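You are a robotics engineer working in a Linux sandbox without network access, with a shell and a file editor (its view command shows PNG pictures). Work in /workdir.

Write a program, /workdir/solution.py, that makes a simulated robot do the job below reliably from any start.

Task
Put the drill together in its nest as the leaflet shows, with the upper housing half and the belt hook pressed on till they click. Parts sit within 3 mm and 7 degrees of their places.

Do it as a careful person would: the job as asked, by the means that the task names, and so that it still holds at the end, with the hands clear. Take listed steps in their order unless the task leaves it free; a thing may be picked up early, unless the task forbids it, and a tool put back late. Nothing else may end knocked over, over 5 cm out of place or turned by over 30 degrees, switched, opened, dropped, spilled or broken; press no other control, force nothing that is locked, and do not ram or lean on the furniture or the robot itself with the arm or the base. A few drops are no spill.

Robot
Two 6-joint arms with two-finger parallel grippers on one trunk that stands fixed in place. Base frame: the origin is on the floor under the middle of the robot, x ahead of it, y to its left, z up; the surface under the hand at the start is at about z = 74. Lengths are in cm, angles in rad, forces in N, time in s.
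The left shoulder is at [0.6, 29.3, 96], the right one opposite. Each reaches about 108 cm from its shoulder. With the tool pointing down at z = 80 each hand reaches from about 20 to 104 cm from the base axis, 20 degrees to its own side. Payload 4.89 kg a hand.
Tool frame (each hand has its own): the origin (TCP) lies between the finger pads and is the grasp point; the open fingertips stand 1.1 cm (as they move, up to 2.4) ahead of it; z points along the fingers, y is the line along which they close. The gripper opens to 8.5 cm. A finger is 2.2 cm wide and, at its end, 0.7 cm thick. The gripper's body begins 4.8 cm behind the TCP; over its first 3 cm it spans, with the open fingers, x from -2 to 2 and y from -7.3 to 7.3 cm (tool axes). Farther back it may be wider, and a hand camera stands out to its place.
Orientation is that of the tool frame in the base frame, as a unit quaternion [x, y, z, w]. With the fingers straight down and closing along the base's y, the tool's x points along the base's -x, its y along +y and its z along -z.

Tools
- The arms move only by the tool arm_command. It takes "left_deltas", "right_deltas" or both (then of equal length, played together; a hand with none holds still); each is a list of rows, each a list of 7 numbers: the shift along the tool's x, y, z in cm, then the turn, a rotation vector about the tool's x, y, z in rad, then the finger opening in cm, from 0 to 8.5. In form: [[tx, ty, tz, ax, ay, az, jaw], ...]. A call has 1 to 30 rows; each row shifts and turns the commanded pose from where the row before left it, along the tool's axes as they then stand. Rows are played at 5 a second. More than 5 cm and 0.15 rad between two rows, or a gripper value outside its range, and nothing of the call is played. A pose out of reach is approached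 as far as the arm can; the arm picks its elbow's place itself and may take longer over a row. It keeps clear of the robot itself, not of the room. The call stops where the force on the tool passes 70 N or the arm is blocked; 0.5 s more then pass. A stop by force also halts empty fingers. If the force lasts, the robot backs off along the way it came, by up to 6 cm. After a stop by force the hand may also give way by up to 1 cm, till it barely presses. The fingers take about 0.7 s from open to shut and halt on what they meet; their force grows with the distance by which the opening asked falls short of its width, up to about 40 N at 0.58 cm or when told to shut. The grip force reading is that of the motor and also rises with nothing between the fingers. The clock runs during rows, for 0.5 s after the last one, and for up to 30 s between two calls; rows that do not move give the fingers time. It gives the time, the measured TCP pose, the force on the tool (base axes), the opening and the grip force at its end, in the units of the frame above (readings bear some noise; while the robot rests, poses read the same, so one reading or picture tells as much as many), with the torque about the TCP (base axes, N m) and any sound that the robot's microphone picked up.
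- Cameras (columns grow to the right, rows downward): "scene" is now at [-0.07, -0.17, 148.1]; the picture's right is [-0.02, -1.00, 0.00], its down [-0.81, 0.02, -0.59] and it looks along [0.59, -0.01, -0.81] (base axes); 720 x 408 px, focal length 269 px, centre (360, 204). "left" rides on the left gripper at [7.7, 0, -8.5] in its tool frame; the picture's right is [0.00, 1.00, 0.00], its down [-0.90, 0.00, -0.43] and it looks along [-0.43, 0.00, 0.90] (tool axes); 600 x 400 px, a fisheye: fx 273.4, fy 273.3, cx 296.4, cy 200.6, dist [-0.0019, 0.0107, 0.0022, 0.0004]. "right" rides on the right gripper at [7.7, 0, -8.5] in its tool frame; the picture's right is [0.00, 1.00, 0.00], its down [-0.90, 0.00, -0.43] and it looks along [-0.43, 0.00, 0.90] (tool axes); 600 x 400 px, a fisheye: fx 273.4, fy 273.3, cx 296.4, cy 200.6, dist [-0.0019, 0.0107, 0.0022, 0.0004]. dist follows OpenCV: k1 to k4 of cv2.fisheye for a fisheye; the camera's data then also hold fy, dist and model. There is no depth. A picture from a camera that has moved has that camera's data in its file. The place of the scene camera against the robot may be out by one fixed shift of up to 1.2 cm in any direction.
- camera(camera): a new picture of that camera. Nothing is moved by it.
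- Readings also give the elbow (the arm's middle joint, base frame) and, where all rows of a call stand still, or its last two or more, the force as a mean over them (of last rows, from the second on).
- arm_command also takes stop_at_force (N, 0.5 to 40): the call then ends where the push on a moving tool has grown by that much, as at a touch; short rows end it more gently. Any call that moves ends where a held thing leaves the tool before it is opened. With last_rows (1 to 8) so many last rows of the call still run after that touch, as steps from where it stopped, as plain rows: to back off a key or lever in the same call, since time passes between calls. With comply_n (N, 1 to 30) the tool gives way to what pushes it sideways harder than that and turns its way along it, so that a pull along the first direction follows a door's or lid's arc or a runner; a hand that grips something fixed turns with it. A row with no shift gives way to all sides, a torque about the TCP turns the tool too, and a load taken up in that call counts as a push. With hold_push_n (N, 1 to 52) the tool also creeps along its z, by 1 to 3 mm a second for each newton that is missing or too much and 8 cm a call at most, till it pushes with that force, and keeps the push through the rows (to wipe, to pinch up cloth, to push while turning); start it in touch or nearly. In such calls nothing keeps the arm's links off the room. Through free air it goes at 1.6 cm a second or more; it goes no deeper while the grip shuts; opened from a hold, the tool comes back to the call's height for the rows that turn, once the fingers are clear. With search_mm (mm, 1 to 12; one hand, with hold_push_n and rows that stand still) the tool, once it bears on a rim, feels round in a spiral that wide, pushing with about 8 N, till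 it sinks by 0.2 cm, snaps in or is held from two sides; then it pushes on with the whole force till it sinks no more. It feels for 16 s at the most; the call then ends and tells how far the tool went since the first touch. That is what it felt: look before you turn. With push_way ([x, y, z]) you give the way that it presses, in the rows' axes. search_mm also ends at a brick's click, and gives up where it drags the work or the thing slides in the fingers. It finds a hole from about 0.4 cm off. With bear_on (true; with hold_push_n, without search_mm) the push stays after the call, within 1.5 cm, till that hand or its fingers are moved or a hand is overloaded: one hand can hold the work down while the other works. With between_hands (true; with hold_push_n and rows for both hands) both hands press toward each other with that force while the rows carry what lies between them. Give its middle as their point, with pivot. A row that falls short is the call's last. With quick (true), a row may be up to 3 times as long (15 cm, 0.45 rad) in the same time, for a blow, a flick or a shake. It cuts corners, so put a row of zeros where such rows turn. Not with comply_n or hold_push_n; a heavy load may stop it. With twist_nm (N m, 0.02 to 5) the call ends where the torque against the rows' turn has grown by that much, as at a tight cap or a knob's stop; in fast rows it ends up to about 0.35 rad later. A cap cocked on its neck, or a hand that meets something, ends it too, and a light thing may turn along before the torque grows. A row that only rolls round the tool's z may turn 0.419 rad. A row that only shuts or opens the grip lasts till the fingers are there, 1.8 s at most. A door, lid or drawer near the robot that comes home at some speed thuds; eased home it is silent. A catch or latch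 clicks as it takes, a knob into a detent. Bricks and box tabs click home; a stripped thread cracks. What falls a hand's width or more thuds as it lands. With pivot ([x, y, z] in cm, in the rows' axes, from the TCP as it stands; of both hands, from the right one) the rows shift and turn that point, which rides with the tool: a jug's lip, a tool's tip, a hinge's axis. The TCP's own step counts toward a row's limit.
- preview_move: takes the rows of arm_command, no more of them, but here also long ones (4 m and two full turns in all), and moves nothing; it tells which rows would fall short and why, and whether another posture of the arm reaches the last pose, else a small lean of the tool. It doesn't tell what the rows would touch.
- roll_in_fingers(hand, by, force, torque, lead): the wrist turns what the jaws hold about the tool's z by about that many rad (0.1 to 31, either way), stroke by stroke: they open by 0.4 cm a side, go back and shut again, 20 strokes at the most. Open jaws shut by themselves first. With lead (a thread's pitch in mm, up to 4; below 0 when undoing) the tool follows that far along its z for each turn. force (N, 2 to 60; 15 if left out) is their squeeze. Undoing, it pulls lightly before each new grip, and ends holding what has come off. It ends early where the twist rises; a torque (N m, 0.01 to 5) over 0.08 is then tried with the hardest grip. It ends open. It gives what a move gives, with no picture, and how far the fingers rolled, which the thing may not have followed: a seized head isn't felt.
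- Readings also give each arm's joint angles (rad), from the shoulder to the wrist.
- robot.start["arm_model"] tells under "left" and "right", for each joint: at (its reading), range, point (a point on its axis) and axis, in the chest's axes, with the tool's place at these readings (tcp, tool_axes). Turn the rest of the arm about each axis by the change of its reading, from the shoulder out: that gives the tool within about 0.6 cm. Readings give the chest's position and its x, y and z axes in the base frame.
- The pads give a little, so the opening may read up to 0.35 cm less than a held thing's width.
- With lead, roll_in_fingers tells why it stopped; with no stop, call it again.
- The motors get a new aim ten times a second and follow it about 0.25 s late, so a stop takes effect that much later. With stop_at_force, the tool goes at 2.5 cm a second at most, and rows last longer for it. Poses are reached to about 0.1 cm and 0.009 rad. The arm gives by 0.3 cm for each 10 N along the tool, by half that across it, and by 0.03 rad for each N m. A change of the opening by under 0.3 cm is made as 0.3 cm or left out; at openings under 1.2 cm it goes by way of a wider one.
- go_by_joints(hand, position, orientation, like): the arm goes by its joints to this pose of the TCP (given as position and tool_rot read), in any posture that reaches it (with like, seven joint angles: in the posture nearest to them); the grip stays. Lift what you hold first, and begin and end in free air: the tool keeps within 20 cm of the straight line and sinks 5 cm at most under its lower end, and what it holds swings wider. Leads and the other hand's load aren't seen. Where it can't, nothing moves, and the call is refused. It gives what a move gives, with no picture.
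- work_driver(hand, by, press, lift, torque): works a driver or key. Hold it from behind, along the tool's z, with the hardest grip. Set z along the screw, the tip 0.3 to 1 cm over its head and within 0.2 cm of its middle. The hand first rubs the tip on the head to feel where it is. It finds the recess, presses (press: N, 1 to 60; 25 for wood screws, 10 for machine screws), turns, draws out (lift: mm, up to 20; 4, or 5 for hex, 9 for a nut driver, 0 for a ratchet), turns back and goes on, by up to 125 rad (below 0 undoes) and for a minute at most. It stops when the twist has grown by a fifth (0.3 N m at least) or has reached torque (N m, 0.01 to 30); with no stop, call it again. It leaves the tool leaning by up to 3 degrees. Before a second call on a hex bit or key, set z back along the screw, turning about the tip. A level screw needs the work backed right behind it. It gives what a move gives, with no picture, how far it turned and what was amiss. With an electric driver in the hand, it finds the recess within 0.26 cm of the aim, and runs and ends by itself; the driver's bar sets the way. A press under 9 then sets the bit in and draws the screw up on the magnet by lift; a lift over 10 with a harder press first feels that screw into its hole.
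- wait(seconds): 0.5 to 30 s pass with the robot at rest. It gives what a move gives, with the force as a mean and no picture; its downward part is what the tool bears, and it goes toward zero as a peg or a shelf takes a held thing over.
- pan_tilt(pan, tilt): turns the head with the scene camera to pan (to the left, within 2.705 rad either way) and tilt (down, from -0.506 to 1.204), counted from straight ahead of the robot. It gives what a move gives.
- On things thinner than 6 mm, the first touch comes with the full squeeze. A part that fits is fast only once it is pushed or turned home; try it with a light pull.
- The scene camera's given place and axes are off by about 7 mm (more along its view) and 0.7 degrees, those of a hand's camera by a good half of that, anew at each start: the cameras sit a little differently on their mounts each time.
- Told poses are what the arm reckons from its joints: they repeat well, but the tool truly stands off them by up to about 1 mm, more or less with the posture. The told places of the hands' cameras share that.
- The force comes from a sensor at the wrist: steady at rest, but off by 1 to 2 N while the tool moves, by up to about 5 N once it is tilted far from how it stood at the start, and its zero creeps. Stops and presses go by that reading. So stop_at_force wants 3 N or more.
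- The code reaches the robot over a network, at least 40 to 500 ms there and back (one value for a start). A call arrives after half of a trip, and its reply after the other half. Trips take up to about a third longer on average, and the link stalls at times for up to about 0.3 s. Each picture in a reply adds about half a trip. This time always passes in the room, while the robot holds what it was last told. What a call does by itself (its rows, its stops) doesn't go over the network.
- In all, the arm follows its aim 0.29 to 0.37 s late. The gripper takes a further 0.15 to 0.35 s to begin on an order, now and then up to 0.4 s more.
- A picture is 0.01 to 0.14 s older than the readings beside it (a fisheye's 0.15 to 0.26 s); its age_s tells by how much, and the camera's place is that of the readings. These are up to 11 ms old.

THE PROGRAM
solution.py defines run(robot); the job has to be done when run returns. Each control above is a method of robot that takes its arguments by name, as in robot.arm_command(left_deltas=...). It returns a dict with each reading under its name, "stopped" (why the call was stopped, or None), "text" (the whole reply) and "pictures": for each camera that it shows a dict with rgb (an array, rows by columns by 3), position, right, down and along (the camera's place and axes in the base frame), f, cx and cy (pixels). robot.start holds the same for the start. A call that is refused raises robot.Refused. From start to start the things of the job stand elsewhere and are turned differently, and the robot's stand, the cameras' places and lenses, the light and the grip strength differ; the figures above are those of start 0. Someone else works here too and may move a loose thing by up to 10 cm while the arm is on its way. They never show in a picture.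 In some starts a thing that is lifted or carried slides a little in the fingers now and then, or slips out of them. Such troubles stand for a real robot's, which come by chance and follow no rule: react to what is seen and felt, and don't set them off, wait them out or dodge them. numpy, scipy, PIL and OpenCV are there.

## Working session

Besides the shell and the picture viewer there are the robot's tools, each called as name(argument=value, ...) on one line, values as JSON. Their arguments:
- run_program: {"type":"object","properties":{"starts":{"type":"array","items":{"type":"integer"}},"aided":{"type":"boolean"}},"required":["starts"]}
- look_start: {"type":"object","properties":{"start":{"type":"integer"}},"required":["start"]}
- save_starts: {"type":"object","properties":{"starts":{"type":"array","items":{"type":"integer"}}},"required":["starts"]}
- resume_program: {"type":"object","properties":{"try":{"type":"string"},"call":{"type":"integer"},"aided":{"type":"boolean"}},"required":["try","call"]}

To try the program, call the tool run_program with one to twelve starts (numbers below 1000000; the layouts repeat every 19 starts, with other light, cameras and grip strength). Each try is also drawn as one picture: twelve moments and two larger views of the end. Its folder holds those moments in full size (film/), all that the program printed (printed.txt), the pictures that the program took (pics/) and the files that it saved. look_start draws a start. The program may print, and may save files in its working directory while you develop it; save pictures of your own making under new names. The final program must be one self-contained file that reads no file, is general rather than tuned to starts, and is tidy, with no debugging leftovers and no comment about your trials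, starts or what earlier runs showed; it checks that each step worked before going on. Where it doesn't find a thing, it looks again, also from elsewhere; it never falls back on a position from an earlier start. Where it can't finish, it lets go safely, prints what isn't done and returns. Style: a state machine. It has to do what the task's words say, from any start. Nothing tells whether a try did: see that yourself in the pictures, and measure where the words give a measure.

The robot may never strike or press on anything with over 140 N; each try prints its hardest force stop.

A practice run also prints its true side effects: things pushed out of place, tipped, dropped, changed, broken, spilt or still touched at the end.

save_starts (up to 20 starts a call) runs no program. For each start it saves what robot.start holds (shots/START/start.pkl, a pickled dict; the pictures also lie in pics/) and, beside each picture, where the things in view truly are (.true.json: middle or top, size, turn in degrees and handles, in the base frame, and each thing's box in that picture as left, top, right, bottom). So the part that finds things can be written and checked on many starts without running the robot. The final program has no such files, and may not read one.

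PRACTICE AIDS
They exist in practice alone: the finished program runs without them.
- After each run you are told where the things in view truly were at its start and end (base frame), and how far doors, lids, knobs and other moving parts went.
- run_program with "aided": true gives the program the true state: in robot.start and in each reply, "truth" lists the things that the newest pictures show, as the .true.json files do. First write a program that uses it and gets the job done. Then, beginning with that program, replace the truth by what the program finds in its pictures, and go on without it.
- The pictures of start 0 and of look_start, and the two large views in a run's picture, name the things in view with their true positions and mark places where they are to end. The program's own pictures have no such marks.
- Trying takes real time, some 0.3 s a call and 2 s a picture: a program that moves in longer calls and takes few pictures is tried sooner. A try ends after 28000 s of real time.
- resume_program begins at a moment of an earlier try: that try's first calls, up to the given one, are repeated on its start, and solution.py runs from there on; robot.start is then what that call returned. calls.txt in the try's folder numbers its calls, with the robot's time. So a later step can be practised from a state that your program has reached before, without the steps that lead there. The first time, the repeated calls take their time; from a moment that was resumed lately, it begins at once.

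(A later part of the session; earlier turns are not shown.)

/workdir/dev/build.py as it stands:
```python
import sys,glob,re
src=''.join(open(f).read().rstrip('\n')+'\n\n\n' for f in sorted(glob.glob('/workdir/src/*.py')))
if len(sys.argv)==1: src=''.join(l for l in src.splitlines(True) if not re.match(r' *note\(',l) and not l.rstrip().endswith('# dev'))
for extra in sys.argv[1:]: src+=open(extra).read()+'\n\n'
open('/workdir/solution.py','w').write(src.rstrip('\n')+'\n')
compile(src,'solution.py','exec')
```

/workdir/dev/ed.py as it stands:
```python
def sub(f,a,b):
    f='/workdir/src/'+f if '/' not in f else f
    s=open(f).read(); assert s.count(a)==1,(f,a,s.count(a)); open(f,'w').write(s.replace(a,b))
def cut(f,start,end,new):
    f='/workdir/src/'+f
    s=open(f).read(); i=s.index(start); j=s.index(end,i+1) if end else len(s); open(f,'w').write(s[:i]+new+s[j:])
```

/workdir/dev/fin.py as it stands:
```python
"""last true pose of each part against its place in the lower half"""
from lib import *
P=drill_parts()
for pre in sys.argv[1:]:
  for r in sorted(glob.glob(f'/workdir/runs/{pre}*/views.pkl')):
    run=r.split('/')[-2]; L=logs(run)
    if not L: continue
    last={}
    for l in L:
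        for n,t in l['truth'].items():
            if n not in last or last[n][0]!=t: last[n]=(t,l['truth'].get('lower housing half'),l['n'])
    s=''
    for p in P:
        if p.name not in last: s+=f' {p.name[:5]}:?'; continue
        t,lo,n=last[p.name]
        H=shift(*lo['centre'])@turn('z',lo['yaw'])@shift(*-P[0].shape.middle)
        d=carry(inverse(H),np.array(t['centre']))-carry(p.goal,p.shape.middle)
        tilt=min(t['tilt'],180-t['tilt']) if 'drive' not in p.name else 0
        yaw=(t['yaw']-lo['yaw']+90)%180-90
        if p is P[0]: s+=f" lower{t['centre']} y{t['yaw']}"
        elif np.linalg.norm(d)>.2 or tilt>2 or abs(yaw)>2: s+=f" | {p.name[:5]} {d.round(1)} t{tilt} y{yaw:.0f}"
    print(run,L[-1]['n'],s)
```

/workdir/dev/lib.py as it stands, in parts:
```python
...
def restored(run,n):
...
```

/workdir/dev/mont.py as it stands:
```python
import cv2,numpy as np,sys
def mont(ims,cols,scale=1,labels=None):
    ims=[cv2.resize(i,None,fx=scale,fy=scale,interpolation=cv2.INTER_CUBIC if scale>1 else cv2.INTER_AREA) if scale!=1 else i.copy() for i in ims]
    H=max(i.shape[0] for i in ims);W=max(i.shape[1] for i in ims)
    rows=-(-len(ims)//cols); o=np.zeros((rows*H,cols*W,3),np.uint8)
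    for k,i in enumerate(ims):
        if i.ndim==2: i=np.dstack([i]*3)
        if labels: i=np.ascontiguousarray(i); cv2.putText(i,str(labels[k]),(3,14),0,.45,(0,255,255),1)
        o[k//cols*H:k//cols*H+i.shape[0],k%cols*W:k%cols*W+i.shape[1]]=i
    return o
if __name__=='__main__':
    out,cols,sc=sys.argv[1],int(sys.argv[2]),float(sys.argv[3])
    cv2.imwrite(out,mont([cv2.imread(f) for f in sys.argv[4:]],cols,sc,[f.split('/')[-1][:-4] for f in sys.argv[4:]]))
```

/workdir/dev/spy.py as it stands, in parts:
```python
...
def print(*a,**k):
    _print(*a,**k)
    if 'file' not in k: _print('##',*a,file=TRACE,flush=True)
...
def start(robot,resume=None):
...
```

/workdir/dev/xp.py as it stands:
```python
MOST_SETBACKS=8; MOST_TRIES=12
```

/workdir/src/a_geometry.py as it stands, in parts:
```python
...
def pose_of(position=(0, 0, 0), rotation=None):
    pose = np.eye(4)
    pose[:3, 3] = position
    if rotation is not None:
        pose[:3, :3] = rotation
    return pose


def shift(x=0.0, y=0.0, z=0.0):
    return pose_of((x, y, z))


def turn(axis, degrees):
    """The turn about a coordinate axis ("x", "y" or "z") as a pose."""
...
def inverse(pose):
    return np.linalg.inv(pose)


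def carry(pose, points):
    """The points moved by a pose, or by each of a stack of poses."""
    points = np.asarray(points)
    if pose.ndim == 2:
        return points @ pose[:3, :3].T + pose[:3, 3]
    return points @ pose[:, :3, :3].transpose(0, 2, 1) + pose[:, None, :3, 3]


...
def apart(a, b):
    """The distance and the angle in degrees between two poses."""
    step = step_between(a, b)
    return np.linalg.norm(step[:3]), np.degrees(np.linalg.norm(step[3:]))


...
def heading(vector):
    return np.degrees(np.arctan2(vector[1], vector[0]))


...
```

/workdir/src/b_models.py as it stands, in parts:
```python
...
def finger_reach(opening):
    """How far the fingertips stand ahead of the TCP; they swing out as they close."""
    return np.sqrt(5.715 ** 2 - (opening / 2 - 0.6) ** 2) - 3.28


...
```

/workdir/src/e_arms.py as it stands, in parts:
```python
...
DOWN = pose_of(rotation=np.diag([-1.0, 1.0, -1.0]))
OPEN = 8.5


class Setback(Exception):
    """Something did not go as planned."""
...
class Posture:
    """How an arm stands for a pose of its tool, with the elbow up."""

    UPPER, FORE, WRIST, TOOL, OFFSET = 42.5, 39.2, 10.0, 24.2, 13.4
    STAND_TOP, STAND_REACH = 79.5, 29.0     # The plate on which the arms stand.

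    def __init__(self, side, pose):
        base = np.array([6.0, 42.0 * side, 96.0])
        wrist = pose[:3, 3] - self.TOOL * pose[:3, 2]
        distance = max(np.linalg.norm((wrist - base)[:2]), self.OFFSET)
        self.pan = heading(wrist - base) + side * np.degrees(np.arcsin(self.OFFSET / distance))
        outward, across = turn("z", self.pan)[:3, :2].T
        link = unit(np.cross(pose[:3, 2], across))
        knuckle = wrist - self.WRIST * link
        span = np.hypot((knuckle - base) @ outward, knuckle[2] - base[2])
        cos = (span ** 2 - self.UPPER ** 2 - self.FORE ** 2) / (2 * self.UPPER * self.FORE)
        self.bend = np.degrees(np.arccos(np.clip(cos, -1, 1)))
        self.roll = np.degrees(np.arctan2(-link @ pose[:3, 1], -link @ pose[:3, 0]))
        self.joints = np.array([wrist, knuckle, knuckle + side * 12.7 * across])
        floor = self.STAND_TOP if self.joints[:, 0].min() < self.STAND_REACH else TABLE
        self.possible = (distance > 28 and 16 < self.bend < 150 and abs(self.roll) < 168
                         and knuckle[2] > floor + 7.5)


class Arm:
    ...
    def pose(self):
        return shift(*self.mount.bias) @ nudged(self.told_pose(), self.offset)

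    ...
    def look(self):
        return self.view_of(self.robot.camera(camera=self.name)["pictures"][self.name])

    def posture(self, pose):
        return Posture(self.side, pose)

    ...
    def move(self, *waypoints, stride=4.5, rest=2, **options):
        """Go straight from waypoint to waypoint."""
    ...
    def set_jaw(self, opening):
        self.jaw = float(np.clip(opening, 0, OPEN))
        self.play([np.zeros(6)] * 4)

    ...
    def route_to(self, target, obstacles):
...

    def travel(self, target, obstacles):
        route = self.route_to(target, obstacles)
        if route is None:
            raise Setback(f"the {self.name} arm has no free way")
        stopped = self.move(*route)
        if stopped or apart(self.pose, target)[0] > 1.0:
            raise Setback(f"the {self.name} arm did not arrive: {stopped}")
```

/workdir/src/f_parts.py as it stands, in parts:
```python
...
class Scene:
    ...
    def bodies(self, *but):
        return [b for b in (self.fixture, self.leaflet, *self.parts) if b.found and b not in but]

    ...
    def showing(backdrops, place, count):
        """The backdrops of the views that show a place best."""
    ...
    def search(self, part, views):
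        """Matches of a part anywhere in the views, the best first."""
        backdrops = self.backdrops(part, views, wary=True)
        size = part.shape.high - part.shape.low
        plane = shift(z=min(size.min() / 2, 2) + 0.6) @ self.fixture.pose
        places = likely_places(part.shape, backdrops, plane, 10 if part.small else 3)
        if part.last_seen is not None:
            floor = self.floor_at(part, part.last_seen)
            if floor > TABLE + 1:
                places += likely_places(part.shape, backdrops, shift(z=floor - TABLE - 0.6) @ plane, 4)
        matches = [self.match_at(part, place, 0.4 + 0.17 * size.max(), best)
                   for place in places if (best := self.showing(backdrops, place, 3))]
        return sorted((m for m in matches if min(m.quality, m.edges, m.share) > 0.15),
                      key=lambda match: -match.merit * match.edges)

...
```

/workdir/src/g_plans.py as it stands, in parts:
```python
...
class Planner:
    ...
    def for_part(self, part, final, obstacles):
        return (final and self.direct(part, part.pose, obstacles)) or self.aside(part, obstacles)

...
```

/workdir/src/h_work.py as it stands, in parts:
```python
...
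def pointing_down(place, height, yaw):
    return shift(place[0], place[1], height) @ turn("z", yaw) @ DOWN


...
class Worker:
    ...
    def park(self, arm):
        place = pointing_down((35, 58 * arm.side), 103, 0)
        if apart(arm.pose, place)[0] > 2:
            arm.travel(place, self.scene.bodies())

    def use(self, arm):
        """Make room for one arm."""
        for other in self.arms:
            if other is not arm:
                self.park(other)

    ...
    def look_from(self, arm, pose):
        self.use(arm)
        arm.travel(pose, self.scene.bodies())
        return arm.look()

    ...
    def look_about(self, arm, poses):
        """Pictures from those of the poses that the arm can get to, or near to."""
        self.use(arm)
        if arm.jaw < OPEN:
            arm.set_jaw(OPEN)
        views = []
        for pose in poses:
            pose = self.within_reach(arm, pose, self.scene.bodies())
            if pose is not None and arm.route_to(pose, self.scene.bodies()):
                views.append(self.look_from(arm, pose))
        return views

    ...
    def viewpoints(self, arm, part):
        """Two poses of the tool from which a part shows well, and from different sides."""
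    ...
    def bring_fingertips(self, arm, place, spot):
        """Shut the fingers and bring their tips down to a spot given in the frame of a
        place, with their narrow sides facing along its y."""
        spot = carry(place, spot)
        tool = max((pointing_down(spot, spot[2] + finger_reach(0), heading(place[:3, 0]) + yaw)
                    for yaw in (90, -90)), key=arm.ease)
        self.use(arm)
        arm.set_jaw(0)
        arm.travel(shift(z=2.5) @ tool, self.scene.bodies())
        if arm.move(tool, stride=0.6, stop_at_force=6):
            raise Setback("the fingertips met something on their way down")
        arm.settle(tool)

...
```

```bash
cd /workdir; tail -30 runs/043_start211/trace.txt | cut -c1-220; tail -32 runs/043_start211/calls.txt | cut -c1-220; cat dev/spy.py | head -50
```

```text
141 choose motor
   NEW 142 {'left hand out of reach, approached as far as the arm can': 'row 2 (row 2: the arm would meet the other arm; short by 2.9 cm and 0.035 rad)'}
## INSPECT: the left arm did not arrive: None
   NEW 144 {'left hand out of reach, approached as far as the arm can': 'row 1 (row 1: the arm would meet the other arm; short by 0.6 cm and 0.0 rad)'}
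   NEW 145 {'left hand out of reach, approached as far as the arm can': 'row 1 (row 1: the arm would meet the other arm; short by 1.8 cm and 0.0 rad)'}
145 choose motor
   NEW 146 {'left hand out of reach, approached as far as the arm can': 'row 2 (row 2: the arm would meet the other arm; short by 2.9 cm and 0.14 rad)'}
## INSPECT: the left arm did not arrive: None
   NEW 148 {'left hand out of reach, approached as far as the arm can': 'row 1 (row 1: the arm would meet the other arm; short by 0.6 cm and 0.0 rad)'}
   NEW 149 {'left hand out of reach, approached as far as the arm can': 'row 1 (row 1: the arm would meet the other arm; short by 1.8 cm and 0.0 rad)'}
149 choose motor
   NEW 150 {'left hand out of reach, approached as far as the arm can': 'row 2 (row 2: the arm would meet the other arm; short by 2.9 cm and 0.052 rad)'}
## INSPECT: the left arm did not arrive: None
   NEW 152 {'left hand out of reach, approached as far as the arm can': 'row 1 (row 1: the arm would meet the other arm; short by 0.6 cm and 0.0 rad)'}
   NEW 153 {'left hand out of reach, approached as far as the arm can': 'row 1 (row 1: the arm would meet the other arm; short by 1.8 cm and 0.0 rad)'}
153 choose motor
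   NEW 154 {'left hand out of reach, approached as far as the arm can': 'row 2 (row 2: the arm would meet the other arm; short by 2.9 cm and 0.035 rad)'}
## INSPECT: the left arm did not arrive: None
   NEW 156 {'left hand out of reach, approached as far as the arm can': 'row 1 (row 1: the arm would meet the other arm; short by 0.6 cm and 0.0 rad)'}
   NEW 157 {'left hand out of reach, approached as far as the arm can': 'row 1 (row 1: the arm would meet the other arm; short by 1.8 cm and 0.0 rad)'}
157 choose motor
   NEW 158 {'left hand out of reach, approached as far as the arm can': 'row 2 (row 2: the arm would meet the other arm; short by 2.9 cm and 0.14 rad)'}
## INSPECT: the left arm did not arrive: None
   NEW 160 {'left hand out of reach, approached as far as the arm can': 'row 1 (row 1: the arm would meet the other arm; short by 0.6 cm and 0.0 rad)'}
   NEW 161 {'left hand out of reach, approached as far as the arm can': 'row 1 (row 1: the arm would meet the other arm; short by 1.8 cm and 0.0 rad)'}
161 choose motor
   NEW 162 {'left hand out of reach, approached as far as the arm can': 'row 2 (row 2: the arm would meet the other arm; short by 2.9 cm and 0.052 rad)'}
## INSPECT: the left arm did not arrive: None
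## Not done: motor controller, terminal block, lamp module, gear selector, reversing bar, upper housing half, belt hook.
PROF RSS 420 survey=[7, 41, 18, 8] search=[48, 32, 6, 2] inspect=[9, 57, 25, 8] take=[6, 71, 42, 7] set_aside=[0, 19, 11, 1] put_in=[3, 62, 30, 3] check=[0, 26, 12, 6] recover=[0, 13, 18, 0] finish=[0, 4, 1, 0]
132 322.2 s arm_command
133 324.5 s arm_command
134 326.9 s arm_command
135 327.0 s camera
136 331.9 s arm_command
137 332.0 s camera
138 337.2 s arm_command
139 338.8 s arm_command
140 339.7 s arm_command
141 340.6 s arm_command
142 342.0 s arm_command
143 343.6 s arm_command
144 344.5 s arm_command
145 345.4 s arm_command
146 346.8 s arm_command
147 348.3 s arm_command
148 349.3 s arm_command
149 350.2 s arm_command
150 351.6 s arm_command
151 353.1 s arm_command
152 354.0 s arm_command
153 355.0 s arm_command
154 356.3 s arm_command
155 357.9 s arm_command
156 358.8 s arm_command
157 359.8 s arm_command
158 361.1 s arm_command
159 362.7 s arm_command
160 363.6 s arm_command
161 364.5 s arm_command
162 365.9 s arm_command
163 372.0 s arm_command
import pickle, os, re, time, sys
CPU=[0]; PROF={}
np.set_printoptions(precision=2,suppress=True,linewidth=170)
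class Spy:
    def __init__(s,r,n=0): s.r=r; s.start=r.start; s.Refused=r.Refused; s.T={}; s.n=n; s.last=r.start; s.keys=set(r.start)
    def __getattr__(s,k):
        def f(**a):
            s.n+=1; dt=time.process_time()-CPU[0]; fr=sys._getframe(1); names=[]
            while fr: names.append(fr.f_code.co_name); fr=fr.f_back
            key=names[names.index('run')-1] if 'run' in names[1:] else '?'; PROF[key]=PROF.get(key,0)+np.array([dt,0,1,k=='camera']); t0=time.time()
            rep=getattr(s.r,k)(**a); CPU[0]=time.process_time(); PROF[key][1]+=time.time()-t0
            if k!='camera': s.last=rep
            for t in rep.get('truth') or []: s.T[t['name']]=t
            new={q:rep[q] for q in rep if q not in s.keys and q not in('truth','stopped','text','taken') and 'joints allow' not in q and not q.startswith('stopped in') and not q.startswith(('left_','right_'))}
            if new: out('   NEW',s.n,str(new)[:300])
            if rep.get('stopped') and 'as much as was asked' not in rep['stopped']: out('   STOP',s.n,rep['stopped'][:200])
            return rep
        return f
TRACE=open('trace.txt','w'); LOG=[]; J=[None]
def out(*a): print(*a,file=TRACE,flush=True)
_print=print
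def print(*a,**k):
    _print(*a,**k)
    if 'file' not in k: _print('##',*a,file=TRACE,flush=True)
def state(w):
    p=w.plan; P=w.scene.parts
    return dict(m=[(a.mount.pose,a.mount.bias,a.offset,a.jaw,a.load and a.load.pose) for a in w.arms],b=[(b.pose,b.found,b.seated,b.last_seen) for b in [w.scene.fixture,w.scene.leaflet]+P],
      plan=p and (w.arms.index(p.arm),P.index(p.part),p.grip.pose,p.grip.width,p.opening,p.target,p.final,p.grip.pinch,p.aim),part=w.part and P.index(w.part),final=w.final,n=w.robot.n,r={k:v for k,v in w.arms[0].readings.items() if k.startswith(('left_','right_'))})
def restore(w,d):
    P=w.scene.parts
    if d['plan']:
        a,p,g,wd,o,t,f,pi,ai=d['plan']; w.plan=Plan(w.arms[a],P[p],Grip(g,wd,pi,0,f),o,t,f); w.plan.aim=ai
    for a,(p,b,o,j,l) in zip(w.arms,d['m']):
        a.mount.pose,a.mount.bias,a.offset,a.jaw=p,b,o,j
        if l is not None: a.load=Body(w.plan.part.shape,l,True)
    for b,(p,f,s,l) in zip([w.scene.fixture,w.scene.leaflet]+P,d['b']): b.pose,b.found,b.seated,b.last_seen=p,f,s,l
    for b in P[8:]: b.clicked=b.seated
    w.part=None if d['part'] is None else P[d['part']]; w.final=d['final']
def note(tag,part,pose,save=False,views=None,text=False,**k):
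    w=J[0]; s=f"{w.robot.n:3} {tag} {(part.name or '').replace('housing ','').split()[-2:][0][:7]}"
    for a,b in k.items(): s+=f' {a}='+(f'{b:.2f}' if isinstance(b,(float,np.floating)) or getattr(b,'ndim',1)==0 else str(b))
    t=w.robot.T.get(part.name)
    if t and pose is not None and tag not in('entry','touch','search','grasp'): s+=f" | e-t{carry(pose,part.shape.middle)-t['centre']} t{t['tilt']}"
    if text: s+=' | '+' '.join(l for l in w.robot.last['text'].split('\n') if not re.match(r'(left_|right_|time|chest|head|truth)',l))[:400]
    out(s)
    if save: pickle.dump(state(w),open(f'state_{w.robot.n}.pkl','wb'))
    if views:
        LOG[:]=[]; LOG.append(dict(tag=tag,n=w.robot.n,name=part.name,pose=pose,state=state(w),truth=dict(w.robot.T),views=[dict(rgb=v.rgb,reading=v.reading,hand=[a.mount for a in w.arms].index(v.mount),opening=v.opening,focal=v.focal,centre=v.centre,distortion=v.distortion) for v in views]))
        pickle.dump(LOG[-1],open('views.pkl','ab'))
def start(robot,resume=None):
```

View /workdir/runs/043_start211/film.png

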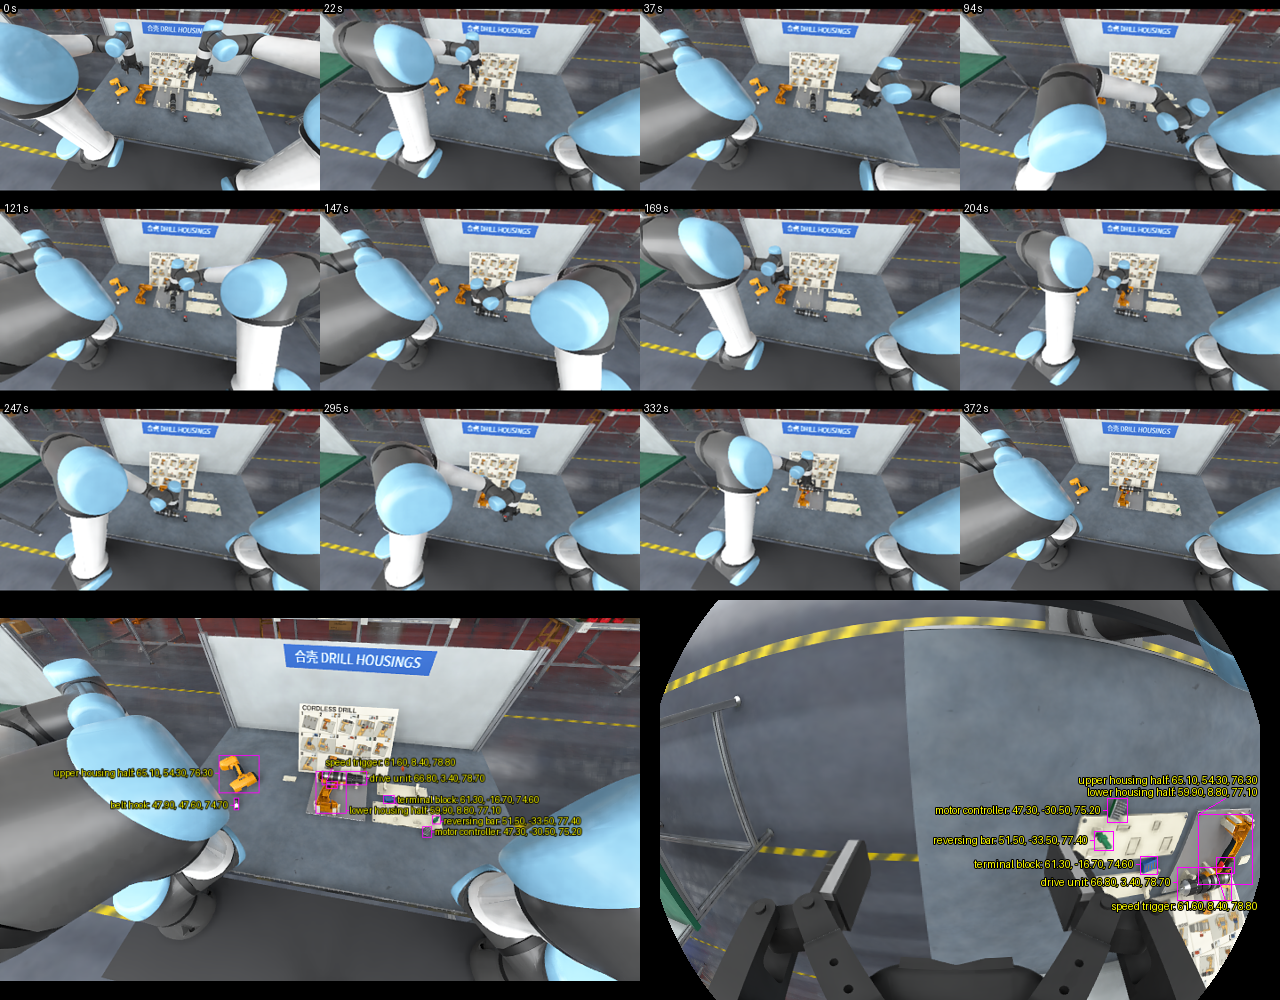

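```bash
cd /workdir/dev; export OMP_NUM_THREADS=1 OPENBLAS_NUM_THREADS=1; grep -n -B2 -A3 "other arm" ../runs/043_start211/trace.txt | head -20 | cut -c1-200; grep -l "other arm" ../runs/*/trace.txt; ls ../runs/043_start211/state*; cat > t73.py <<'EOT'
from lib import *
import re
for n in (141,145):
    w=restored('043_start211',n); r=w.arms[0].readings
    print({k:v for k,v in r.items() if any(q in k for q in('position','elbow','joint'))})
part=w.part; plan=w.planner.for_part(part,True,w.scene.bodies(part)); print(plan.arm.name)
for t in w.viewpoints(plan.arm,part):
    p=plan.arm.posture(t); print(t[:3,3],heading(t[:3,0]),p.pan,p.bend,p.roll,p.joints)
print(w.robot.start['arm_model'])
EOT
python t73.py
```

```text
12- 22 measure reversi quality=0.66 edges=0.30 share=0.89 | e-t[-0.1  -0.04 -0.05] t0
13- 22 choose motor
14:   NEW 24 {'left hand out of reach, approached as far as the arm can': 'row 23 (row 23: the arm would meet the other arm; short by 3.9 cm and 0.017 rad)'}
15-## SEARCH: the left arm did not arrive: None
16- 24 choose drive
17- 29 measure drive quality=0.80 edges=0.54 share=1.00 | e-t[-0.21 -0.03 -0.21] t3
--
56-## speed trigger: in place
57-137 choose motor
58:   NEW 138 {'left hand out of reach, approached as far as the arm can': 'row 12 (row 12: the arm would meet the other arm; short by 1.4 cm and 0.017 rad)'}
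59-## INSPECT: the left arm did not arrive: None
60:   NEW 140 {'left hand out of reach, approached as far as the arm can': 'row 1 (row 1: the arm would meet the other arm; short by 0.6 cm and 0.0 rad)'}
61:   NEW 141 {'left hand out of reach, approached as far as the arm can': 'row 1 (row 1: the arm would meet the other arm; short by 1.8 cm and 0.0 rad)'}
62-141 choose motor
63:   NEW 142 {'left hand out of reach, approached as far as the arm can': 'row 2 (row 2: the arm would meet the other arm; short by 2.9 cm and 0.035 rad)'}
64-## INSPECT: the left arm did not arrive: None
65:   NEW 144 {'left hand out of reach, approached as far as the arm can': 'row 1 (row 1: the arm would meet the other arm; short by 0.6 cm and 0.0 rad)'}
66:   NEW 145 {'left hand out of reach, approached as far as the arm can': 'row 1 (row 1: the arm would meet the other arm; short by 1.8 cm and 0.0 rad)'}
67-145 choose motor
68:   NEW 146 {'left hand out of reach, approached as far as the arm can': 'row 2 (row 2: the arm would meet the other arm; short by 2.9 cm and 0.14 rad)'}
../runs/043_start211/trace.txt
../runs/043_start211/state_101.pkl
../runs/043_start211/state_110.pkl
../runs/043_start211/state_128.pkl
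../runs/043_start211/state_137.pkl
../runs/043_start211/state_141.pkl
../runs/043_start211/state_145.pkl
../runs/043_start211/state_149.pkl
../runs/043_start211/state_153.pkl
../runs/043_start211/state_157.pkl
../runs/043_start211/state_161.pkl
../runs/043_start211/state_18.pkl
../runs/043_start211/state_22.pkl
../runs/043_start211/state_24.pkl
../runs/043_start211/state_45.pkl
../runs/043_start211/state_50.pkl
../runs/043_start211/state_72.pkl
../runs/043_start211/state_81.pkl
{'left_position': [29.69, -27.31, 82.99], 'left_joint angles': [1.058, 0.735, 0.0, 1.384, 2.122, 1.571, 0.283], 'left_elbow': [19.4, 16.91, 127.58], 'right_position': [34.96, -58.0, 103.04], 'right_joint angles': [-0.923, -0.443, 0.0, 2.196, 1.751, 1.569, -0.918], 'right_elbow': [-4.4, -26.99, 134.4], 'chest position': [-0.01, 0.02, 95.99]}
{'left_position': [29.69, -27.31, 82.98], 'left_joint angles': [1.058, 0.735, 0.0, 1.384, 2.122, 1.571, 0.283], 'left_elbow': [19.4, 16.91, 127.58], 'right_position': [34.96, -58.0, 103.04], 'right_joint angles': [-0.923, -0.443, 0.0, 2.196, 1.751, 1.569, -0.918], 'right_elbow': [-4.4, -26.99, 134.4], 'chest position': [-0.01, 0.02, 95.99]}
left
[ 25.73 -31.79  82.8 ] 140.0 -64.92518027306392 72.0066603920534 24.92518027306392 [[ 25.73 -31.79 107.  ]
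 [ 21.5  -22.74 107.  ]
 [ 33.   -17.35 107.  ]]
[ 25.73 -31.79  82.8 ] 20.00000000000001 -64.92518027306392 72.0066603920534 -95.07481972693607 [[ 25.73 -31.79 107.  ]
 [ 21.5  -22.74 107.  ]
 [ 33.   -17.35 107.  ]]
{'left': {'at': [0.40143, 0.25429, 0.0, 1.41441, 1.66958, 1.57167, 0.40212], 'range': [[-2.96706, 2.96706], [-1.65806, 1.95477], [0.0, 0.0], [0.03491, 2.86234], [-1.15192, 4.76475], [-2.96706, 2.96706], [-3.05433, 3.05433]], 'point': [[6.0, 42.0, 0.0], [0.61, 29.3, 0.0], [0.61, 29.3, 0.0], [15.57, 37.18, 41.13], [51.48, 21.93, 37.3], [46.52, 10.24, 37.3], [55.73, 6.34, 27.3]], 'axis': [[0.0, 0.0, -1.0], [0.3908, 0.9205, 0.0], [0.0, 0.0, 0.0], [0.3908, 0.9205, 0.0], [-0.3908, -0.9205, 0.0], [0.9205, -0.3908, 0.0008], [-0.0011, -0.0005, 1.0]], 'slides': [False, False, False, False, False, False, False], 'tcp': [55.75, 6.35, 13.1], 'tool_axes': [[-1.0, -0.0006, -0.0011], [-0.0006, 1.0, 0.0005], [0.0011, 0.0005, -1.0]]}, 'right': {'at': [-0.27332, -0.0576, 0.0, 1.81078, 1.75371, 1.57132, -0.27384], 'range': [[-2.96706, 2.96706], [-1.65806, 1.95477], [0.0, 0.0], [0.03491, 2.86234], [-1.15192, 4.76475], [-2.96706, 2.96706], [-3.05433, 3.05433]], 'point': [[6.0, -42.0, 0.0], [9.73, -28.71, 0.0], [9.73, -28.71, 0.0], [3.83, -40.67, 42.43], [40.95, -51.07, 35.32], [44.38, -38.84, 35.32], [54.01, -41.55, 25.32]], 'axis': [[0.0, 0.0, 1.0], [0.2699, 0.9629, 0.0], [0.0, 0.0, 0.0], [0.2699, 0.9629, 0.0], [-0.2699, -0.9629, 0.0], [-0.9629, 0.2699, -0.0005], [0.0004, -0.0007, -1.0]], 'slides': [False, False, False, False, False, False, False], 'tcp': [54.02, -41.56, 11.12], 'tool_axes': [[-1.0, -0.0005, -0.0004], [-0.0005, 1.0, -0.0007], [0.0004, -0.0007, -1.0]]}}
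```

```bash
cd /workdir/dev; export OMP_NUM_THREADS=1 OPENBLAS_NUM_THREADS=1; for r in 210 213; do grep -B5 -A6 "STRAIGHTEN" ../runs/043_start$r/trace.txt | cut -c1-200; done; sed -n '/^def likely_places/,/^def /p' ../src/d_search.py; cd ..; dev/tr.sh 043 150 | grep -v "survey\|pressed\|in hand drive\|other arm\|did not arrive"; grep "pushed gear\|seat gear" runs/043*/trace.txt | cut -c1-200; cd dev; python fin.py 043
```

```text
320 grasp gear miss=[-0.01  0.01 -0.03] width=2.39 want=2.35 force=27.20
324 in hand gear moved=[-0.02  0.   -0.07] turned=[-0. -0.  0.] quality=0.73 | e-t[-0.03 -0.09 -0.  ] t180
324 base lower moved=[0.04 0.02 0.  ] | e-t[-0.1  -0.15 -0.07] t0
328 entry gear miss=[-0.03 -0.01  0.06]
329 touch gear left=0.07 stopped=True force=[-0.5  1.   0.4]
## STRAIGHTEN: the left arm has no free way
334 choose gear
339 measure gear quality=0.49 edges=0.29 share=0.90 | e-t[-0.11 -0.12  0.16] t180
339 choose reversi
344 measure reversi quality=0.68 edges=0.31 share=0.89 | e-t[-0.01 -0.11 -0.04] t0
346 relook reversi distance=0.10 angle=0.27 quality=0.60 share=0.88 | e-t[-0.1  -0.14 -0.04] t0
351 grasp reversi miss=[-0.05  0.07  0.05] width=1.11 want=0.98 force=31.80
246 grasp gear miss=[0.02 0.05 0.03] width=2.40 want=2.35 force=25.70
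250 in hand gear moved=[0.01 0.   0.04] turned=[-0. -0.  0.] quality=0.71 | e-t[ 0.    0.08 -0.03] t1
250 base lower moved=[ 0.04  0.02 -0.  ] | e-t[-0.04  0.13 -0.07] t0
254 entry gear miss=[ 0.03 -0.06  0.02]
255 touch gear left=-0.05 stopped=True force=[-0.4  2.3  0.4]
## STRAIGHTEN: the right arm has no free way
260 choose gear
265 measure gear quality=0.65 edges=0.38 share=0.77 | e-t[ 0.09  0.08 -0.11] t0
265 choose reversi
269 measure reversi quality=0.70 edges=0.34 share=0.89 | e-t[ 0.1   0.08 -0.05] t0
271 relook reversi distance=0.10 angle=0.02 quality=0.75 share=0.89 | e-t[ 0.01  0.09 -0.05] t0
275 grasp reversi miss=[-0.03 -0.01 -0.02] width=1.08 want=0.98 force=31.80
def likely_places(shape, backdrops, plane, count):
    """Where on a plane over the bench the colours and edges of a shape gather."""
    size = np.sort(shape.high - shape.low)[1:].prod() ** 0.5
    cell = 0.25 + size / 30
    grid = carry(plane, np.stack(np.meshgrid(*(np.arange(*span, cell) for span in BENCH), [0]), -1)[:, :, 0])
    total, weight = np.zeros(grid.shape[:2]), 1e-6
    for backdrop in backdrops:
        view = backdrop.view
        signs = np.max([backdrop.hints(c) for c in shape.colours], axis=0).clip(0)
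        signs += backdrop.busy
        pixels, distances = view.pixels(grid), np.linalg.norm(grid - view.eye, axis=2)
        shown = view.sample(backdrop.ranges * backdrop.plain, pixels, cv2.INTER_NEAREST) > distances - 0.5
        total += view.sample(cv2.GaussianBlur(signs, (0, 0), 1), pixels) * shown / distances ** 3
        weight += shown / distances ** 3
    signs = total / weight - broad(total / weight, 1.6 * size / cell)
    near, far = (cv2.GaussianBlur(signs, (0, 0), share * size / cell) for share in (0.3, 0.8))
    signs = np.float32(near - far)
    peaks = np.argwhere(signs == grown(signs, int(0.5 * size / cell) + 1))
    return [grid[i, j] for i, j in peaks[np.argsort(-signs[tuple(peaks.T)])[:count]]]
043_start207
250 pushed gear at=[-0.03  1.13  2.92] force=[-0.2  0.8 -0.3] | e-t[ 0.18 -0.08  0.08] t0
303 relook upper distance=0.13 angle=0.09 quality=-0.32 share=1.00 | e-t[-2.78 -5.54  0.02] t0
330 in hand upper moved=[ 0.01 -0.01  0.15] turned=[-0.2  1.5  0.1] quality=0.68 | e-t[ 0.07 -0.03 -0.11] t0
## The drill is put together.
043_start210
117 measure motor quality=0.55 edges=0.29 share=1.00 | e-t[-0.1  -0.08 -0.  ] t0
## STRAIGHTEN: the left arm has no free way
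339 measure gear quality=0.49 edges=0.29 share=0.90 | e-t[-0.11 -0.12  0.16] t180
355 in hand reversi moved=[-0.06  0.   -0.22] turned=[-0. -0.  0.] quality=0.46 | e-t[-0.12 -0.13  0.24] t1
361 touch reversi left=0.21 stopped=True force=[-0.5  0.5 -0.7]
## The drill is put together.
043_start211
 87 relook drive distance=0.02 angle=0.25 quality=0.83 share=1.00 | e-t[-0.11 -0.3  -0.01] t7
## Not done: motor controller, terminal block, lamp module, gear selector, reversing bar, upper housing half, belt hook.
043_start212
 33 relook lower distance=0.10 angle=1.28 quality=-0.24 share=1.00 | e-t[-4.06 -4.4   0.4 ] t3
 76 measure drive quality=0.62 edges=0.46 share=1.00 | e-t[ 0.01 -0.3  -0.03] t3
 78 relook drive distance=0.03 angle=0.12 quality=0.71 share=1.00 | e-t[-0.02 -0.31 -0.03] t3
245 pushed gear at=[0.04 1.12 2.94] force=[-0.1  0.5  0.4] | e-t[ 0.03 -0.18  0.02] t0
270 in hand reversi moved=[-0.    0.   -0.26] turned=[-0.  0.  0.] quality=0.46 | e-t[-0.04 -0.13  0.2 ] t1
## The drill is put together.
043_start213
## STRAIGHTEN: the right arm has no free way
297 seat gear off=[-0.03 -0.02 -0.09] angle=0.41 q=0.35 q2=0.35 | e-t[ 0.01  0.15 -0.09] t0
348 touch belt left=0.27 stopped=True force=[0.5 0.2 1.9]
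## The drill is put together.
runs/043_start207/trace.txt:250 pushed gear at=[-0.03  1.13  2.92] force=[-0.2  0.8 -0.3] | e-t[ 0.18 -0.08  0.08] t0
runs/043_start207/trace.txt:258 seat gear off=[ 0.01 -0.1   0.03] angle=0.55 q=0.60 q2=0.60 | e-t[ 0.12 -0.09  0.03] t0
runs/043_start207/trace.txt:295 seat gear off=[-0.01 -0.08 -0.  ] angle=0.65 q=0.73 q2=0.73 | e-t[-0.01 -0.07 -0.  ] t0
runs/043_start207/trace.txt:315 seat gear off=[ 0.03 -0.06  0.01] angle=0.32 q=0.78 q2=0.78 | e-t[ 0.05 -0.11  0.01] t0
runs/043_start210/trace.txt:373 seat gear off=[ 0.02 -0.01 -0.07] angle=0.32 q=0.41 q2=0.41 | e-t[-0.04 -0.15 -0.07] t180
runs/043_start212/trace.txt:245 pushed gear at=[0.04 1.12 2.94] force=[-0.1  0.5  0.4] | e-t[ 0.03 -0.18  0.02] t0
runs/043_start212/trace.txt:253 seat gear off=[ 0.03 -0.02  0.02] angle=0.45 q=0.51 q2=0.51 | e-t[ 0.04 -0.12  0.02] t0
runs/043_start212/trace.txt:288 seat gear off=[-0.01 -0.08  0.02] angle=0.24 q=0.47 q2=0.47 | e-t[-0.1  -0.1   0.02] t0
runs/043_start213/trace.txt:297 seat gear off=[-0.03 -0.02 -0.09] angle=0.41 q=0.35 q2=0.35 | e-t[ 0.01  0.15 -0.09] t0
043_start207 376  lower[65.0, 8.8, 77.1] y-90.0 | drive [ 0.1 -0.2 -0.1] t0 y0 | gear  [ 0.1 -0.2 -0.1] t0 y0
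043_start210 437  lower[80.0, 8.8, 77.1] y-90.0 | drive [ 0.2 -0.1 -0. ] t0 y0
043_start211 137  lower[59.9, 8.8, 77.1] y-90.0 | drive [ 0.2 -0.1 -0.1] t0 y0 | motor [60.1 -9.5 -2.9] t12 y-19 | termi [45.3 10.5 -3.5] t90 y19 | lamp  [59.8 13.8 -3.6] t90 y-4 | gear  [49.6 11.8 -3.2] t0 y-80 | rever [ 61.9 -12.   -0.7] t0 y0 | upper [-26.3   5.7  -4. ] t0 y51 | belt  [-19.6  -4.8  -8. ] t0 y23
043_start212 377  lower[75.0, 8.8, 77.1] y-90.0 | lamp  [-0.1 -0.2 -0.1] t0 y0 | belt  [-0.1 -0.1 -0. ] t0 y0
043_start213 358  lower[80.0, -1.2, 77.1] y-90.0 | drive [ 0.2 -0.1 -0. ] t0 y0
```

```bash
cd /workdir; python - <<'EOT'
import sys; sys.path.insert(0,'dev')
from ed import *
sub('e_arms.py','''OPEN = 8.5

''','''OPEN = 8.5
PARKED = (35.0, 58.0)   # Where the left hand waits; the right one waits opposite.

''')
sub('e_arms.py','''    STAND_TOP, STAND_REACH = 79.5, 29.0     # The plate on which the arms stand.
''','''    STAND_TOP, STAND_REACH = 79.5, 29.0     # The plate on which the arms stand.
    WAITING = np.array([(17.0, 34.0), PARKED])  # The shoulder and the hand of a parked arm.
''')
sub('e_arms.py','''        self.possible = (distance > 28 and 16 < self.bend < 150 and abs(self.roll) < 168
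                         and knuckle[2] > floor + 7.5)''','''        from_other = np.linalg.norm(self.WAITING * (1, -side) - wrist[:2], axis=1).min()
        self.possible = (distance > 28 and 16 < self.bend < 150 and abs(self.roll) < 168
                         and knuckle[2] > floor + 7.5 and from_other > 19)''')
cut('e_arms.py','    def travel(self, target, obstacles):',None,'') if 0 else None
s=open('src/e_arms.py').read()
i=s.index('    def travel(self, target, obstacles):')
s=s[:i]+'''    def gets_to(self, target, obstacles):
        """Go to a target if there is a free way; tells whether the arm has arrived."""
        route = self.route_to(target, obstacles)
        return route is not None and not self.move(*route) and apart(self.pose, target)[0] < 1.0

    def travel(self, target, obstacles):
        if not self.gets_to(target, obstacles):
            raise Setback(f"the {self.name} hand did not get to {target[:3, 3].round()}")
'''
open('src/e_arms.py','w').write(s)
sub('h_work.py','''pointing_down((35, 58 * arm.side), 103, 0)''','''pointing_down(np.multiply(PARKED, (1, arm.side)), 103, 0)''')
sub('h_work.py','''            if pose is not None and arm.route_to(pose, self.scene.bodies()):
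                views.append(self.look_from(arm, pose))''','''            if pose is not None and arm.gets_to(pose, self.scene.bodies()):
                views.append(arm.look())''')
sub('h_work.py','''        """Shut the fingers and bring their tips down to a spot given in the frame of a
        place, with their narrow sides facing along its y."""
        spot = carry(place, spot)
        tool = max((pointing_down(spot, spot[2] + finger_reach(0), heading(place[:3, 0]) + yaw)
                    for yaw in (90, -90)), key=arm.ease)
        self.use(arm)
        arm.set_jaw(0)
        arm.travel(''','''        """Shut the fingers and bring their tips down to a spot given in the frame of a place, with
        their narrow sides facing along its y. For a far spot they lean about their near edge."""
        edge = place @ shift(*np.add(spot, (0, -1.1, 0.3)))
        spot = carry(place, spot)
        upright = pointing_down(spot, spot[2] + finger_reach(0), heading(place[:3, 0]) + 90)
        self.use(arm)
        arm.set_jaw(0)
        tools = (edge @ turn("x", lean) @ inverse(edge) @ upright for lean in (0, 7, 14, 21))
        tool = next((t for t in tools if arm.route_to(shift(z=2.5) @ t, self.scene.bodies())), upright)
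        arm.travel(''')
sub('f_parts.py','''                   for place in places if (best := self.showing(backdrops, place, 3))]''','''                   for place in places
                   if place[0] > Posture.STAND_REACH and (best := self.showing(backdrops, place, 3))]''')
EOT
cd dev; export OMP_NUM_THREADS=1 OPENBLAS_NUM_THREADS=1; cat > t74.py <<'EOT'
from lib import *
for run,n in (('043_start210',334),('043_start213',260)):
    w=restored(run,n); sc=w.scene
    for arm in w.arms:
        arm.jaw=0; arm.readings[arm.name+'_grip_width']=0
        place=pose_of(w.plan.target[:3,3],sc.lower.pose[:3,:3]); spot=(0,2.1,.55)
        edge = place @ shift(*np.add(spot, (0, -1.1, 0.3))); spot = carry(place, spot)
        upright = pointing_down(spot, spot[2] + finger_reach(0), heading(place[:3, 0]) + 90)
        for lean in (0,7,14,21):
            t=edge @ turn("x", lean) @ inverse(edge) @ upright
            print(run,arm.name,arm is w.plan.arm,lean,t[:3,3],t[:3,2],round(arm.posture(t).bend),arm.route_to(shift(z=2.5)@t,sc.bodies()) is not None, round(arm.posture(shift(z=6)@t).bend))
EOT
python t74.py
```

```text
043_start210 left True 0 [91.89  6.88 81.75] [-0. -0. -1.] 0 False 0
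043_start210 left True 7 [91.63  6.88 81.87] [ 0.12 -0.   -0.99] 27 True 22
043_start210 left True 14 [91.35  6.88 81.96] [ 0.24 -0.   -0.97] 41 True 38
043_start210 left True 21 [91.06  6.88 82.01] [ 0.36 -0.   -0.93] 51 True 49
043_start210 right False 0 [91.89  6.88 81.75] [-0. -0. -1.] 0 False 0
043_start210 right False 7 [91.63  6.88 81.87] [ 0.12 -0.   -0.99] 0 False 0
043_start210 right False 14 [91.35  6.88 81.96] [ 0.24 -0.   -0.97] 0 False 0
043_start210 right False 21 [91.06  6.88 82.01] [ 0.36 -0.   -0.93] 20 True 14
043_start213 left False 0 [92.05 -2.93 81.75] [ 0. -0. -1.] 0 False 0
043_start213 left False 7 [91.78 -2.93 81.87] [ 0.12 -0.   -0.99] 0 False 0
043_start213 left False 14 [91.51 -2.93 81.96] [ 0.24 -0.   -0.97] 15 False 0
043_start213 left False 21 [91.22 -2.93 82.01] [ 0.36 -0.   -0.93] 32 True 29
043_start213 right True 0 [92.05 -2.93 81.75] [ 0. -0. -1.] 0 False 0
043_start213 right True 7 [91.78 -2.93 81.87] [ 0.12 -0.   -0.99] 13 False 0
043_start213 right True 14 [91.51 -2.93 81.96] [ 0.24 -0.   -0.97] 33 True 29
043_start213 right True 21 [91.22 -2.93 82.01] [ 0.36 -0.   -0.93] 44 True 42
```

```bash
cd /workdir; python dev/build.py dev/spy.py dev/xp.py
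```

```text
(no output)
```

run_program(starts=[211,213,214,215,216], aided=true)

```text
start 211: the program ran to its end; ended at 893 s after 396 calls; force stops 0; side effects: none; picture: runs/044_start211/film.png
truly, at the start (base frame, cm): lower housing half middle [59.4, 28.0, 76.3], turned -90.0 degrees; drive unit middle [53.2, 1.1, 77.3], turned 6.0 degrees; speed trigger middle [41.2, -9.7, 74.9], turned 0.0 degrees; motor controller middle [47.3, -30.5, 75.2], turned -109.0 degrees; terminal block middle [61.3, -16.7, 74.6], turned -71.0 degrees; lamp module middle [64.9, -34.7, 74.5], turned -94.0 degrees; gear selector middle [81.2, -23.4, 74.9], turned 10.0 degrees; reversing bar middle [51.5, -33.5, 77.4], turned -90.0 degrees; upper housing half middle [65.1, 54.3, 76.3], turned 141.0 degrees; belt hook middle [47.9, 47.6, 74.7], turned 113.0 degrees; leaflet middle [82.4, 5.4, 87.3], turned -87.0 degrees
truly, at the end (base frame, cm): lower housing half middle [60.0, 8.7, 77.1], turned -90.0 degrees; drive unit middle [66.8, 3.5, 78.7], turned -90.0 degrees; speed trigger middle [61.7, 8.2, 78.8], turned -91.0 degrees; terminal block middle [51.2, 9.4, 78.8], turned 89.0 degrees; reversing bar middle [64.0, 9.0, 78.8], turned -90.0 degrees; upper housing half middle [59.9, 8.7, 81.2], turned -90.0 degrees; belt hook middle [53.2, 8.7, 83.5], turned -91.0 degrees
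lower housing half: in place
drive unit: in place
speed trigger: in place
motor controller: in place
terminal block: in place
lamp module: in place
gear selector: in place
reversing bar: in place
upper housing half: in place
belt hook: in place
The drill is put together.

start 213: the program ran to its end; ended at 899 s after 383 calls; force stops 0; side effects: none; picture: runs/044_start213/film.png
truly, at the start (base frame, cm): lower housing half middle [73.9, 13.9, 75.9], turned -88.0 degrees; drive unit middle [64.4, -11.1, 76.7], turned 154.0 degrees; speed trigger middle [66.7, -31.4, 75.1], turned 128.0 degrees; motor controller middle [80.3, -4.9, 75.7], turned 105.0 degrees; terminal block middle [71.2, -51.6, 75.4], turned -163.0 degrees; lamp module middle [79.1, 3.6, 75.7], turned -37.0 degrees; gear selector middle [88.2, -32.0, 75.5], turned -162.0 degrees; reversing bar middle [71.5, -43.5, 77.4], turned -90.0 degrees; upper housing half middle [92.4, 40.8, 76.3], turned 5.0 degrees; belt hook middle [88.1, 24.9, 74.7], turned 88.0 degrees
truly, at the end (base frame, cm): lower housing half middle [80.0, -1.2, 77.1], turned -90.0 degrees; drive unit middle [86.9, -6.5, 78.8], turned -90.0 degrees; speed trigger middle [81.7, -1.6, 78.8], turned -90.0 degrees; terminal block middle [71.3, -0.5, 78.8], turned -90.0 degrees; upper housing half middle [79.9, -1.2, 81.1], turned -90.0 degrees; belt hook middle [73.2, -1.2, 83.5], turned -90.0 degrees
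lower housing half: in place
drive unit: in place
speed trigger: in place
motor controller: in place
terminal block: in place
lamp module: in place
gear selector: in place
reversing bar: in place
upper housing half: in place
belt hook: in place
The drill is put together.

start 214: the program ran to its end; ended at 905 s after 348 calls; force stops 0; side effects: none; picture: runs/044_start214/film.png
truly, at the start (base frame, cm): lower housing half middle [63.8, 18.8, 76.2], turned -177.0 degrees; drive unit middle [87.0, -27.8, 77.6], turned -90.0 degrees; speed trigger middle [60.0, -37.8, 74.9], turned -16.0 degrees; motor controller middle [87.7, -4.9, 75.7], turned -127.0 degrees; terminal block middle [47.9, -18.0, 75.4], turned -30.0 degrees; lamp module middle [82.6, -43.6, 74.9], turned 34.0 degrees; gear selector middle [76.2, -11.9, 75.7], turned 131.0 degrees; reversing bar middle [71.5, -38.5, 77.4], turned -90.0 degrees; upper housing half middle [85.9, 43.2, 76.3], turned 13.0 degrees; belt hook middle [64.3, 4.0, 74.7], turned -61.0 degrees
truly, at the end (base frame, cm): lower housing half middle [80.0, 3.8, 77.1], turned -90.0 degrees; drive unit middle [86.8, -1.5, 78.7], turned -90.0 degrees; speed trigger middle [81.6, 3.4, 78.8], turned -90.0 degrees; terminal block middle [71.3, 4.5, 78.8], turned 90.0 degrees; gear selector middle [89.9, 1.9, 78.8], turned -89.0 degrees; reversing bar middle [84.0, 4.2, 78.8], turned -90.0 degrees; upper housing half middle [79.9, 3.8, 81.1], turned -90.0 degrees; belt hook middle [73.2, 3.9, 83.5], turned -90.0 degrees
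lower housing half: in place
drive unit: in place
speed trigger: in place
motor controller: in place
terminal block: in place
lamp module: in place
gear selector: in place
reversing bar: in place
upper housing half: in place
belt hook: in place
The drill is put together.

start 215: the program ran to its end; ended at 941 s after 417 calls; force stops 0; side effects: none; picture: runs/044_start215/film.png
truly, at the start (base frame, cm): lower housing half middle [59.4, 3.0, 76.3], turned -90.0 degrees; drive unit middle [73.7, -65.8, 76.5], turned -142.0 degrees; speed trigger middle [46.2, -11.3, 75.3], turned 135.0 degrees; motor controller middle [47.8, -55.9, 75.2], turned 8.0 degrees; terminal block middle [55.9, -23.9, 76.2], turned -126.0 degrees; lamp module middle [69.9, -18.0, 75.7], turned 88.0 degrees; gear selector middle [60.9, -31.6, 75.7], turned -40.0 degrees; reversing bar middle [51.5, -58.5, 77.4], turned -90.0 degrees; upper housing half middle [51.8, 28.7, 76.3], turned 176.0 degrees; belt hook middle [73.7, -10.4, 74.7], turned 165.0 degrees; leaflet middle [88.0, -14.5, 87.3], turned -90.0 degrees
truly, at the end (base frame, cm): lower housing half middle [60.0, -16.2, 77.1], turned -90.0 degrees; drive unit middle [66.8, -21.6, 78.8], turned -90.0 degrees; speed trigger middle [61.6, -16.6, 78.8], turned -90.0 degrees; terminal block middle [51.3, -15.5, 78.8], turned -90.0 degrees; gear selector middle [69.8, -18.1, 78.8], turned -90.0 degrees; reversing bar middle [64.0, -15.8, 78.8], turned -90.0 degrees; upper housing half middle [59.9, -16.2, 81.1], turned -90.0 degrees; belt hook middle [53.2, -16.2, 83.5], turned -90.0 degrees
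lower housing half: in place
drive unit: in place
speed trigger: in place
motor controller: in place
terminal block: in place
lamp module: in place
gear selector: in place
reversing bar: in place
upper housing half: in place
belt hook: in place
The drill is put together.

start 216: the program ran to its end; ended at 894 s after 405 calls; force stops 0; side effects: none; picture: runs/044_start216/film.png
truly, at the start (base frame, cm): lower housing half middle [63.8, 18.7, 76.3], turned -86.0 degrees; drive unit middle [77.0, -22.8, 77.6], turned -90.0 degrees; speed trigger middle [72.5, 0.0, 75.7], turned 38.0 degrees; motor controller middle [68.8, 6.9, 75.7], turned -22.0 degrees; terminal block middle [60.5, -39.3, 74.6], turned -27.0 degrees; lamp module middle [64.1, 7.9, 75.7], turned -54.0 degrees; gear selector middle [49.2, -16.6, 74.9], turned -160.0 degrees; reversing bar middle [61.5, -33.5, 77.4], turned -90.0 degrees; upper housing half middle [67.4, 54.2, 76.3], turned -84.0 degrees; belt hook middle [59.2, 32.1, 74.7], turned 155.0 degrees
truly, at the end (base frame, cm): lower housing half middle [70.0, 8.8, 77.1], turned -90.0 degrees; drive unit middle [76.8, 3.3, 78.8], turned -90.0 degrees; speed trigger middle [71.7, 8.4, 78.8], turned -90.0 degrees; terminal block middle [61.3, 9.4, 78.8], turned -90.0 degrees; reversing bar middle [74.0, 9.2, 78.8], turned -90.0 degrees; upper housing half middle [69.9, 8.8, 81.1], turned -90.0 degrees; belt hook middle [63.2, 8.8, 83.5], turned -90.0 degrees
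lower housing half: in place
drive unit: in place
speed trigger: in place
motor controller: in place
terminal block: in place
lamp module: in place
gear selector: in place
reversing bar: in place
upper housing half: in place
belt hook: in place
The drill is put together.
```

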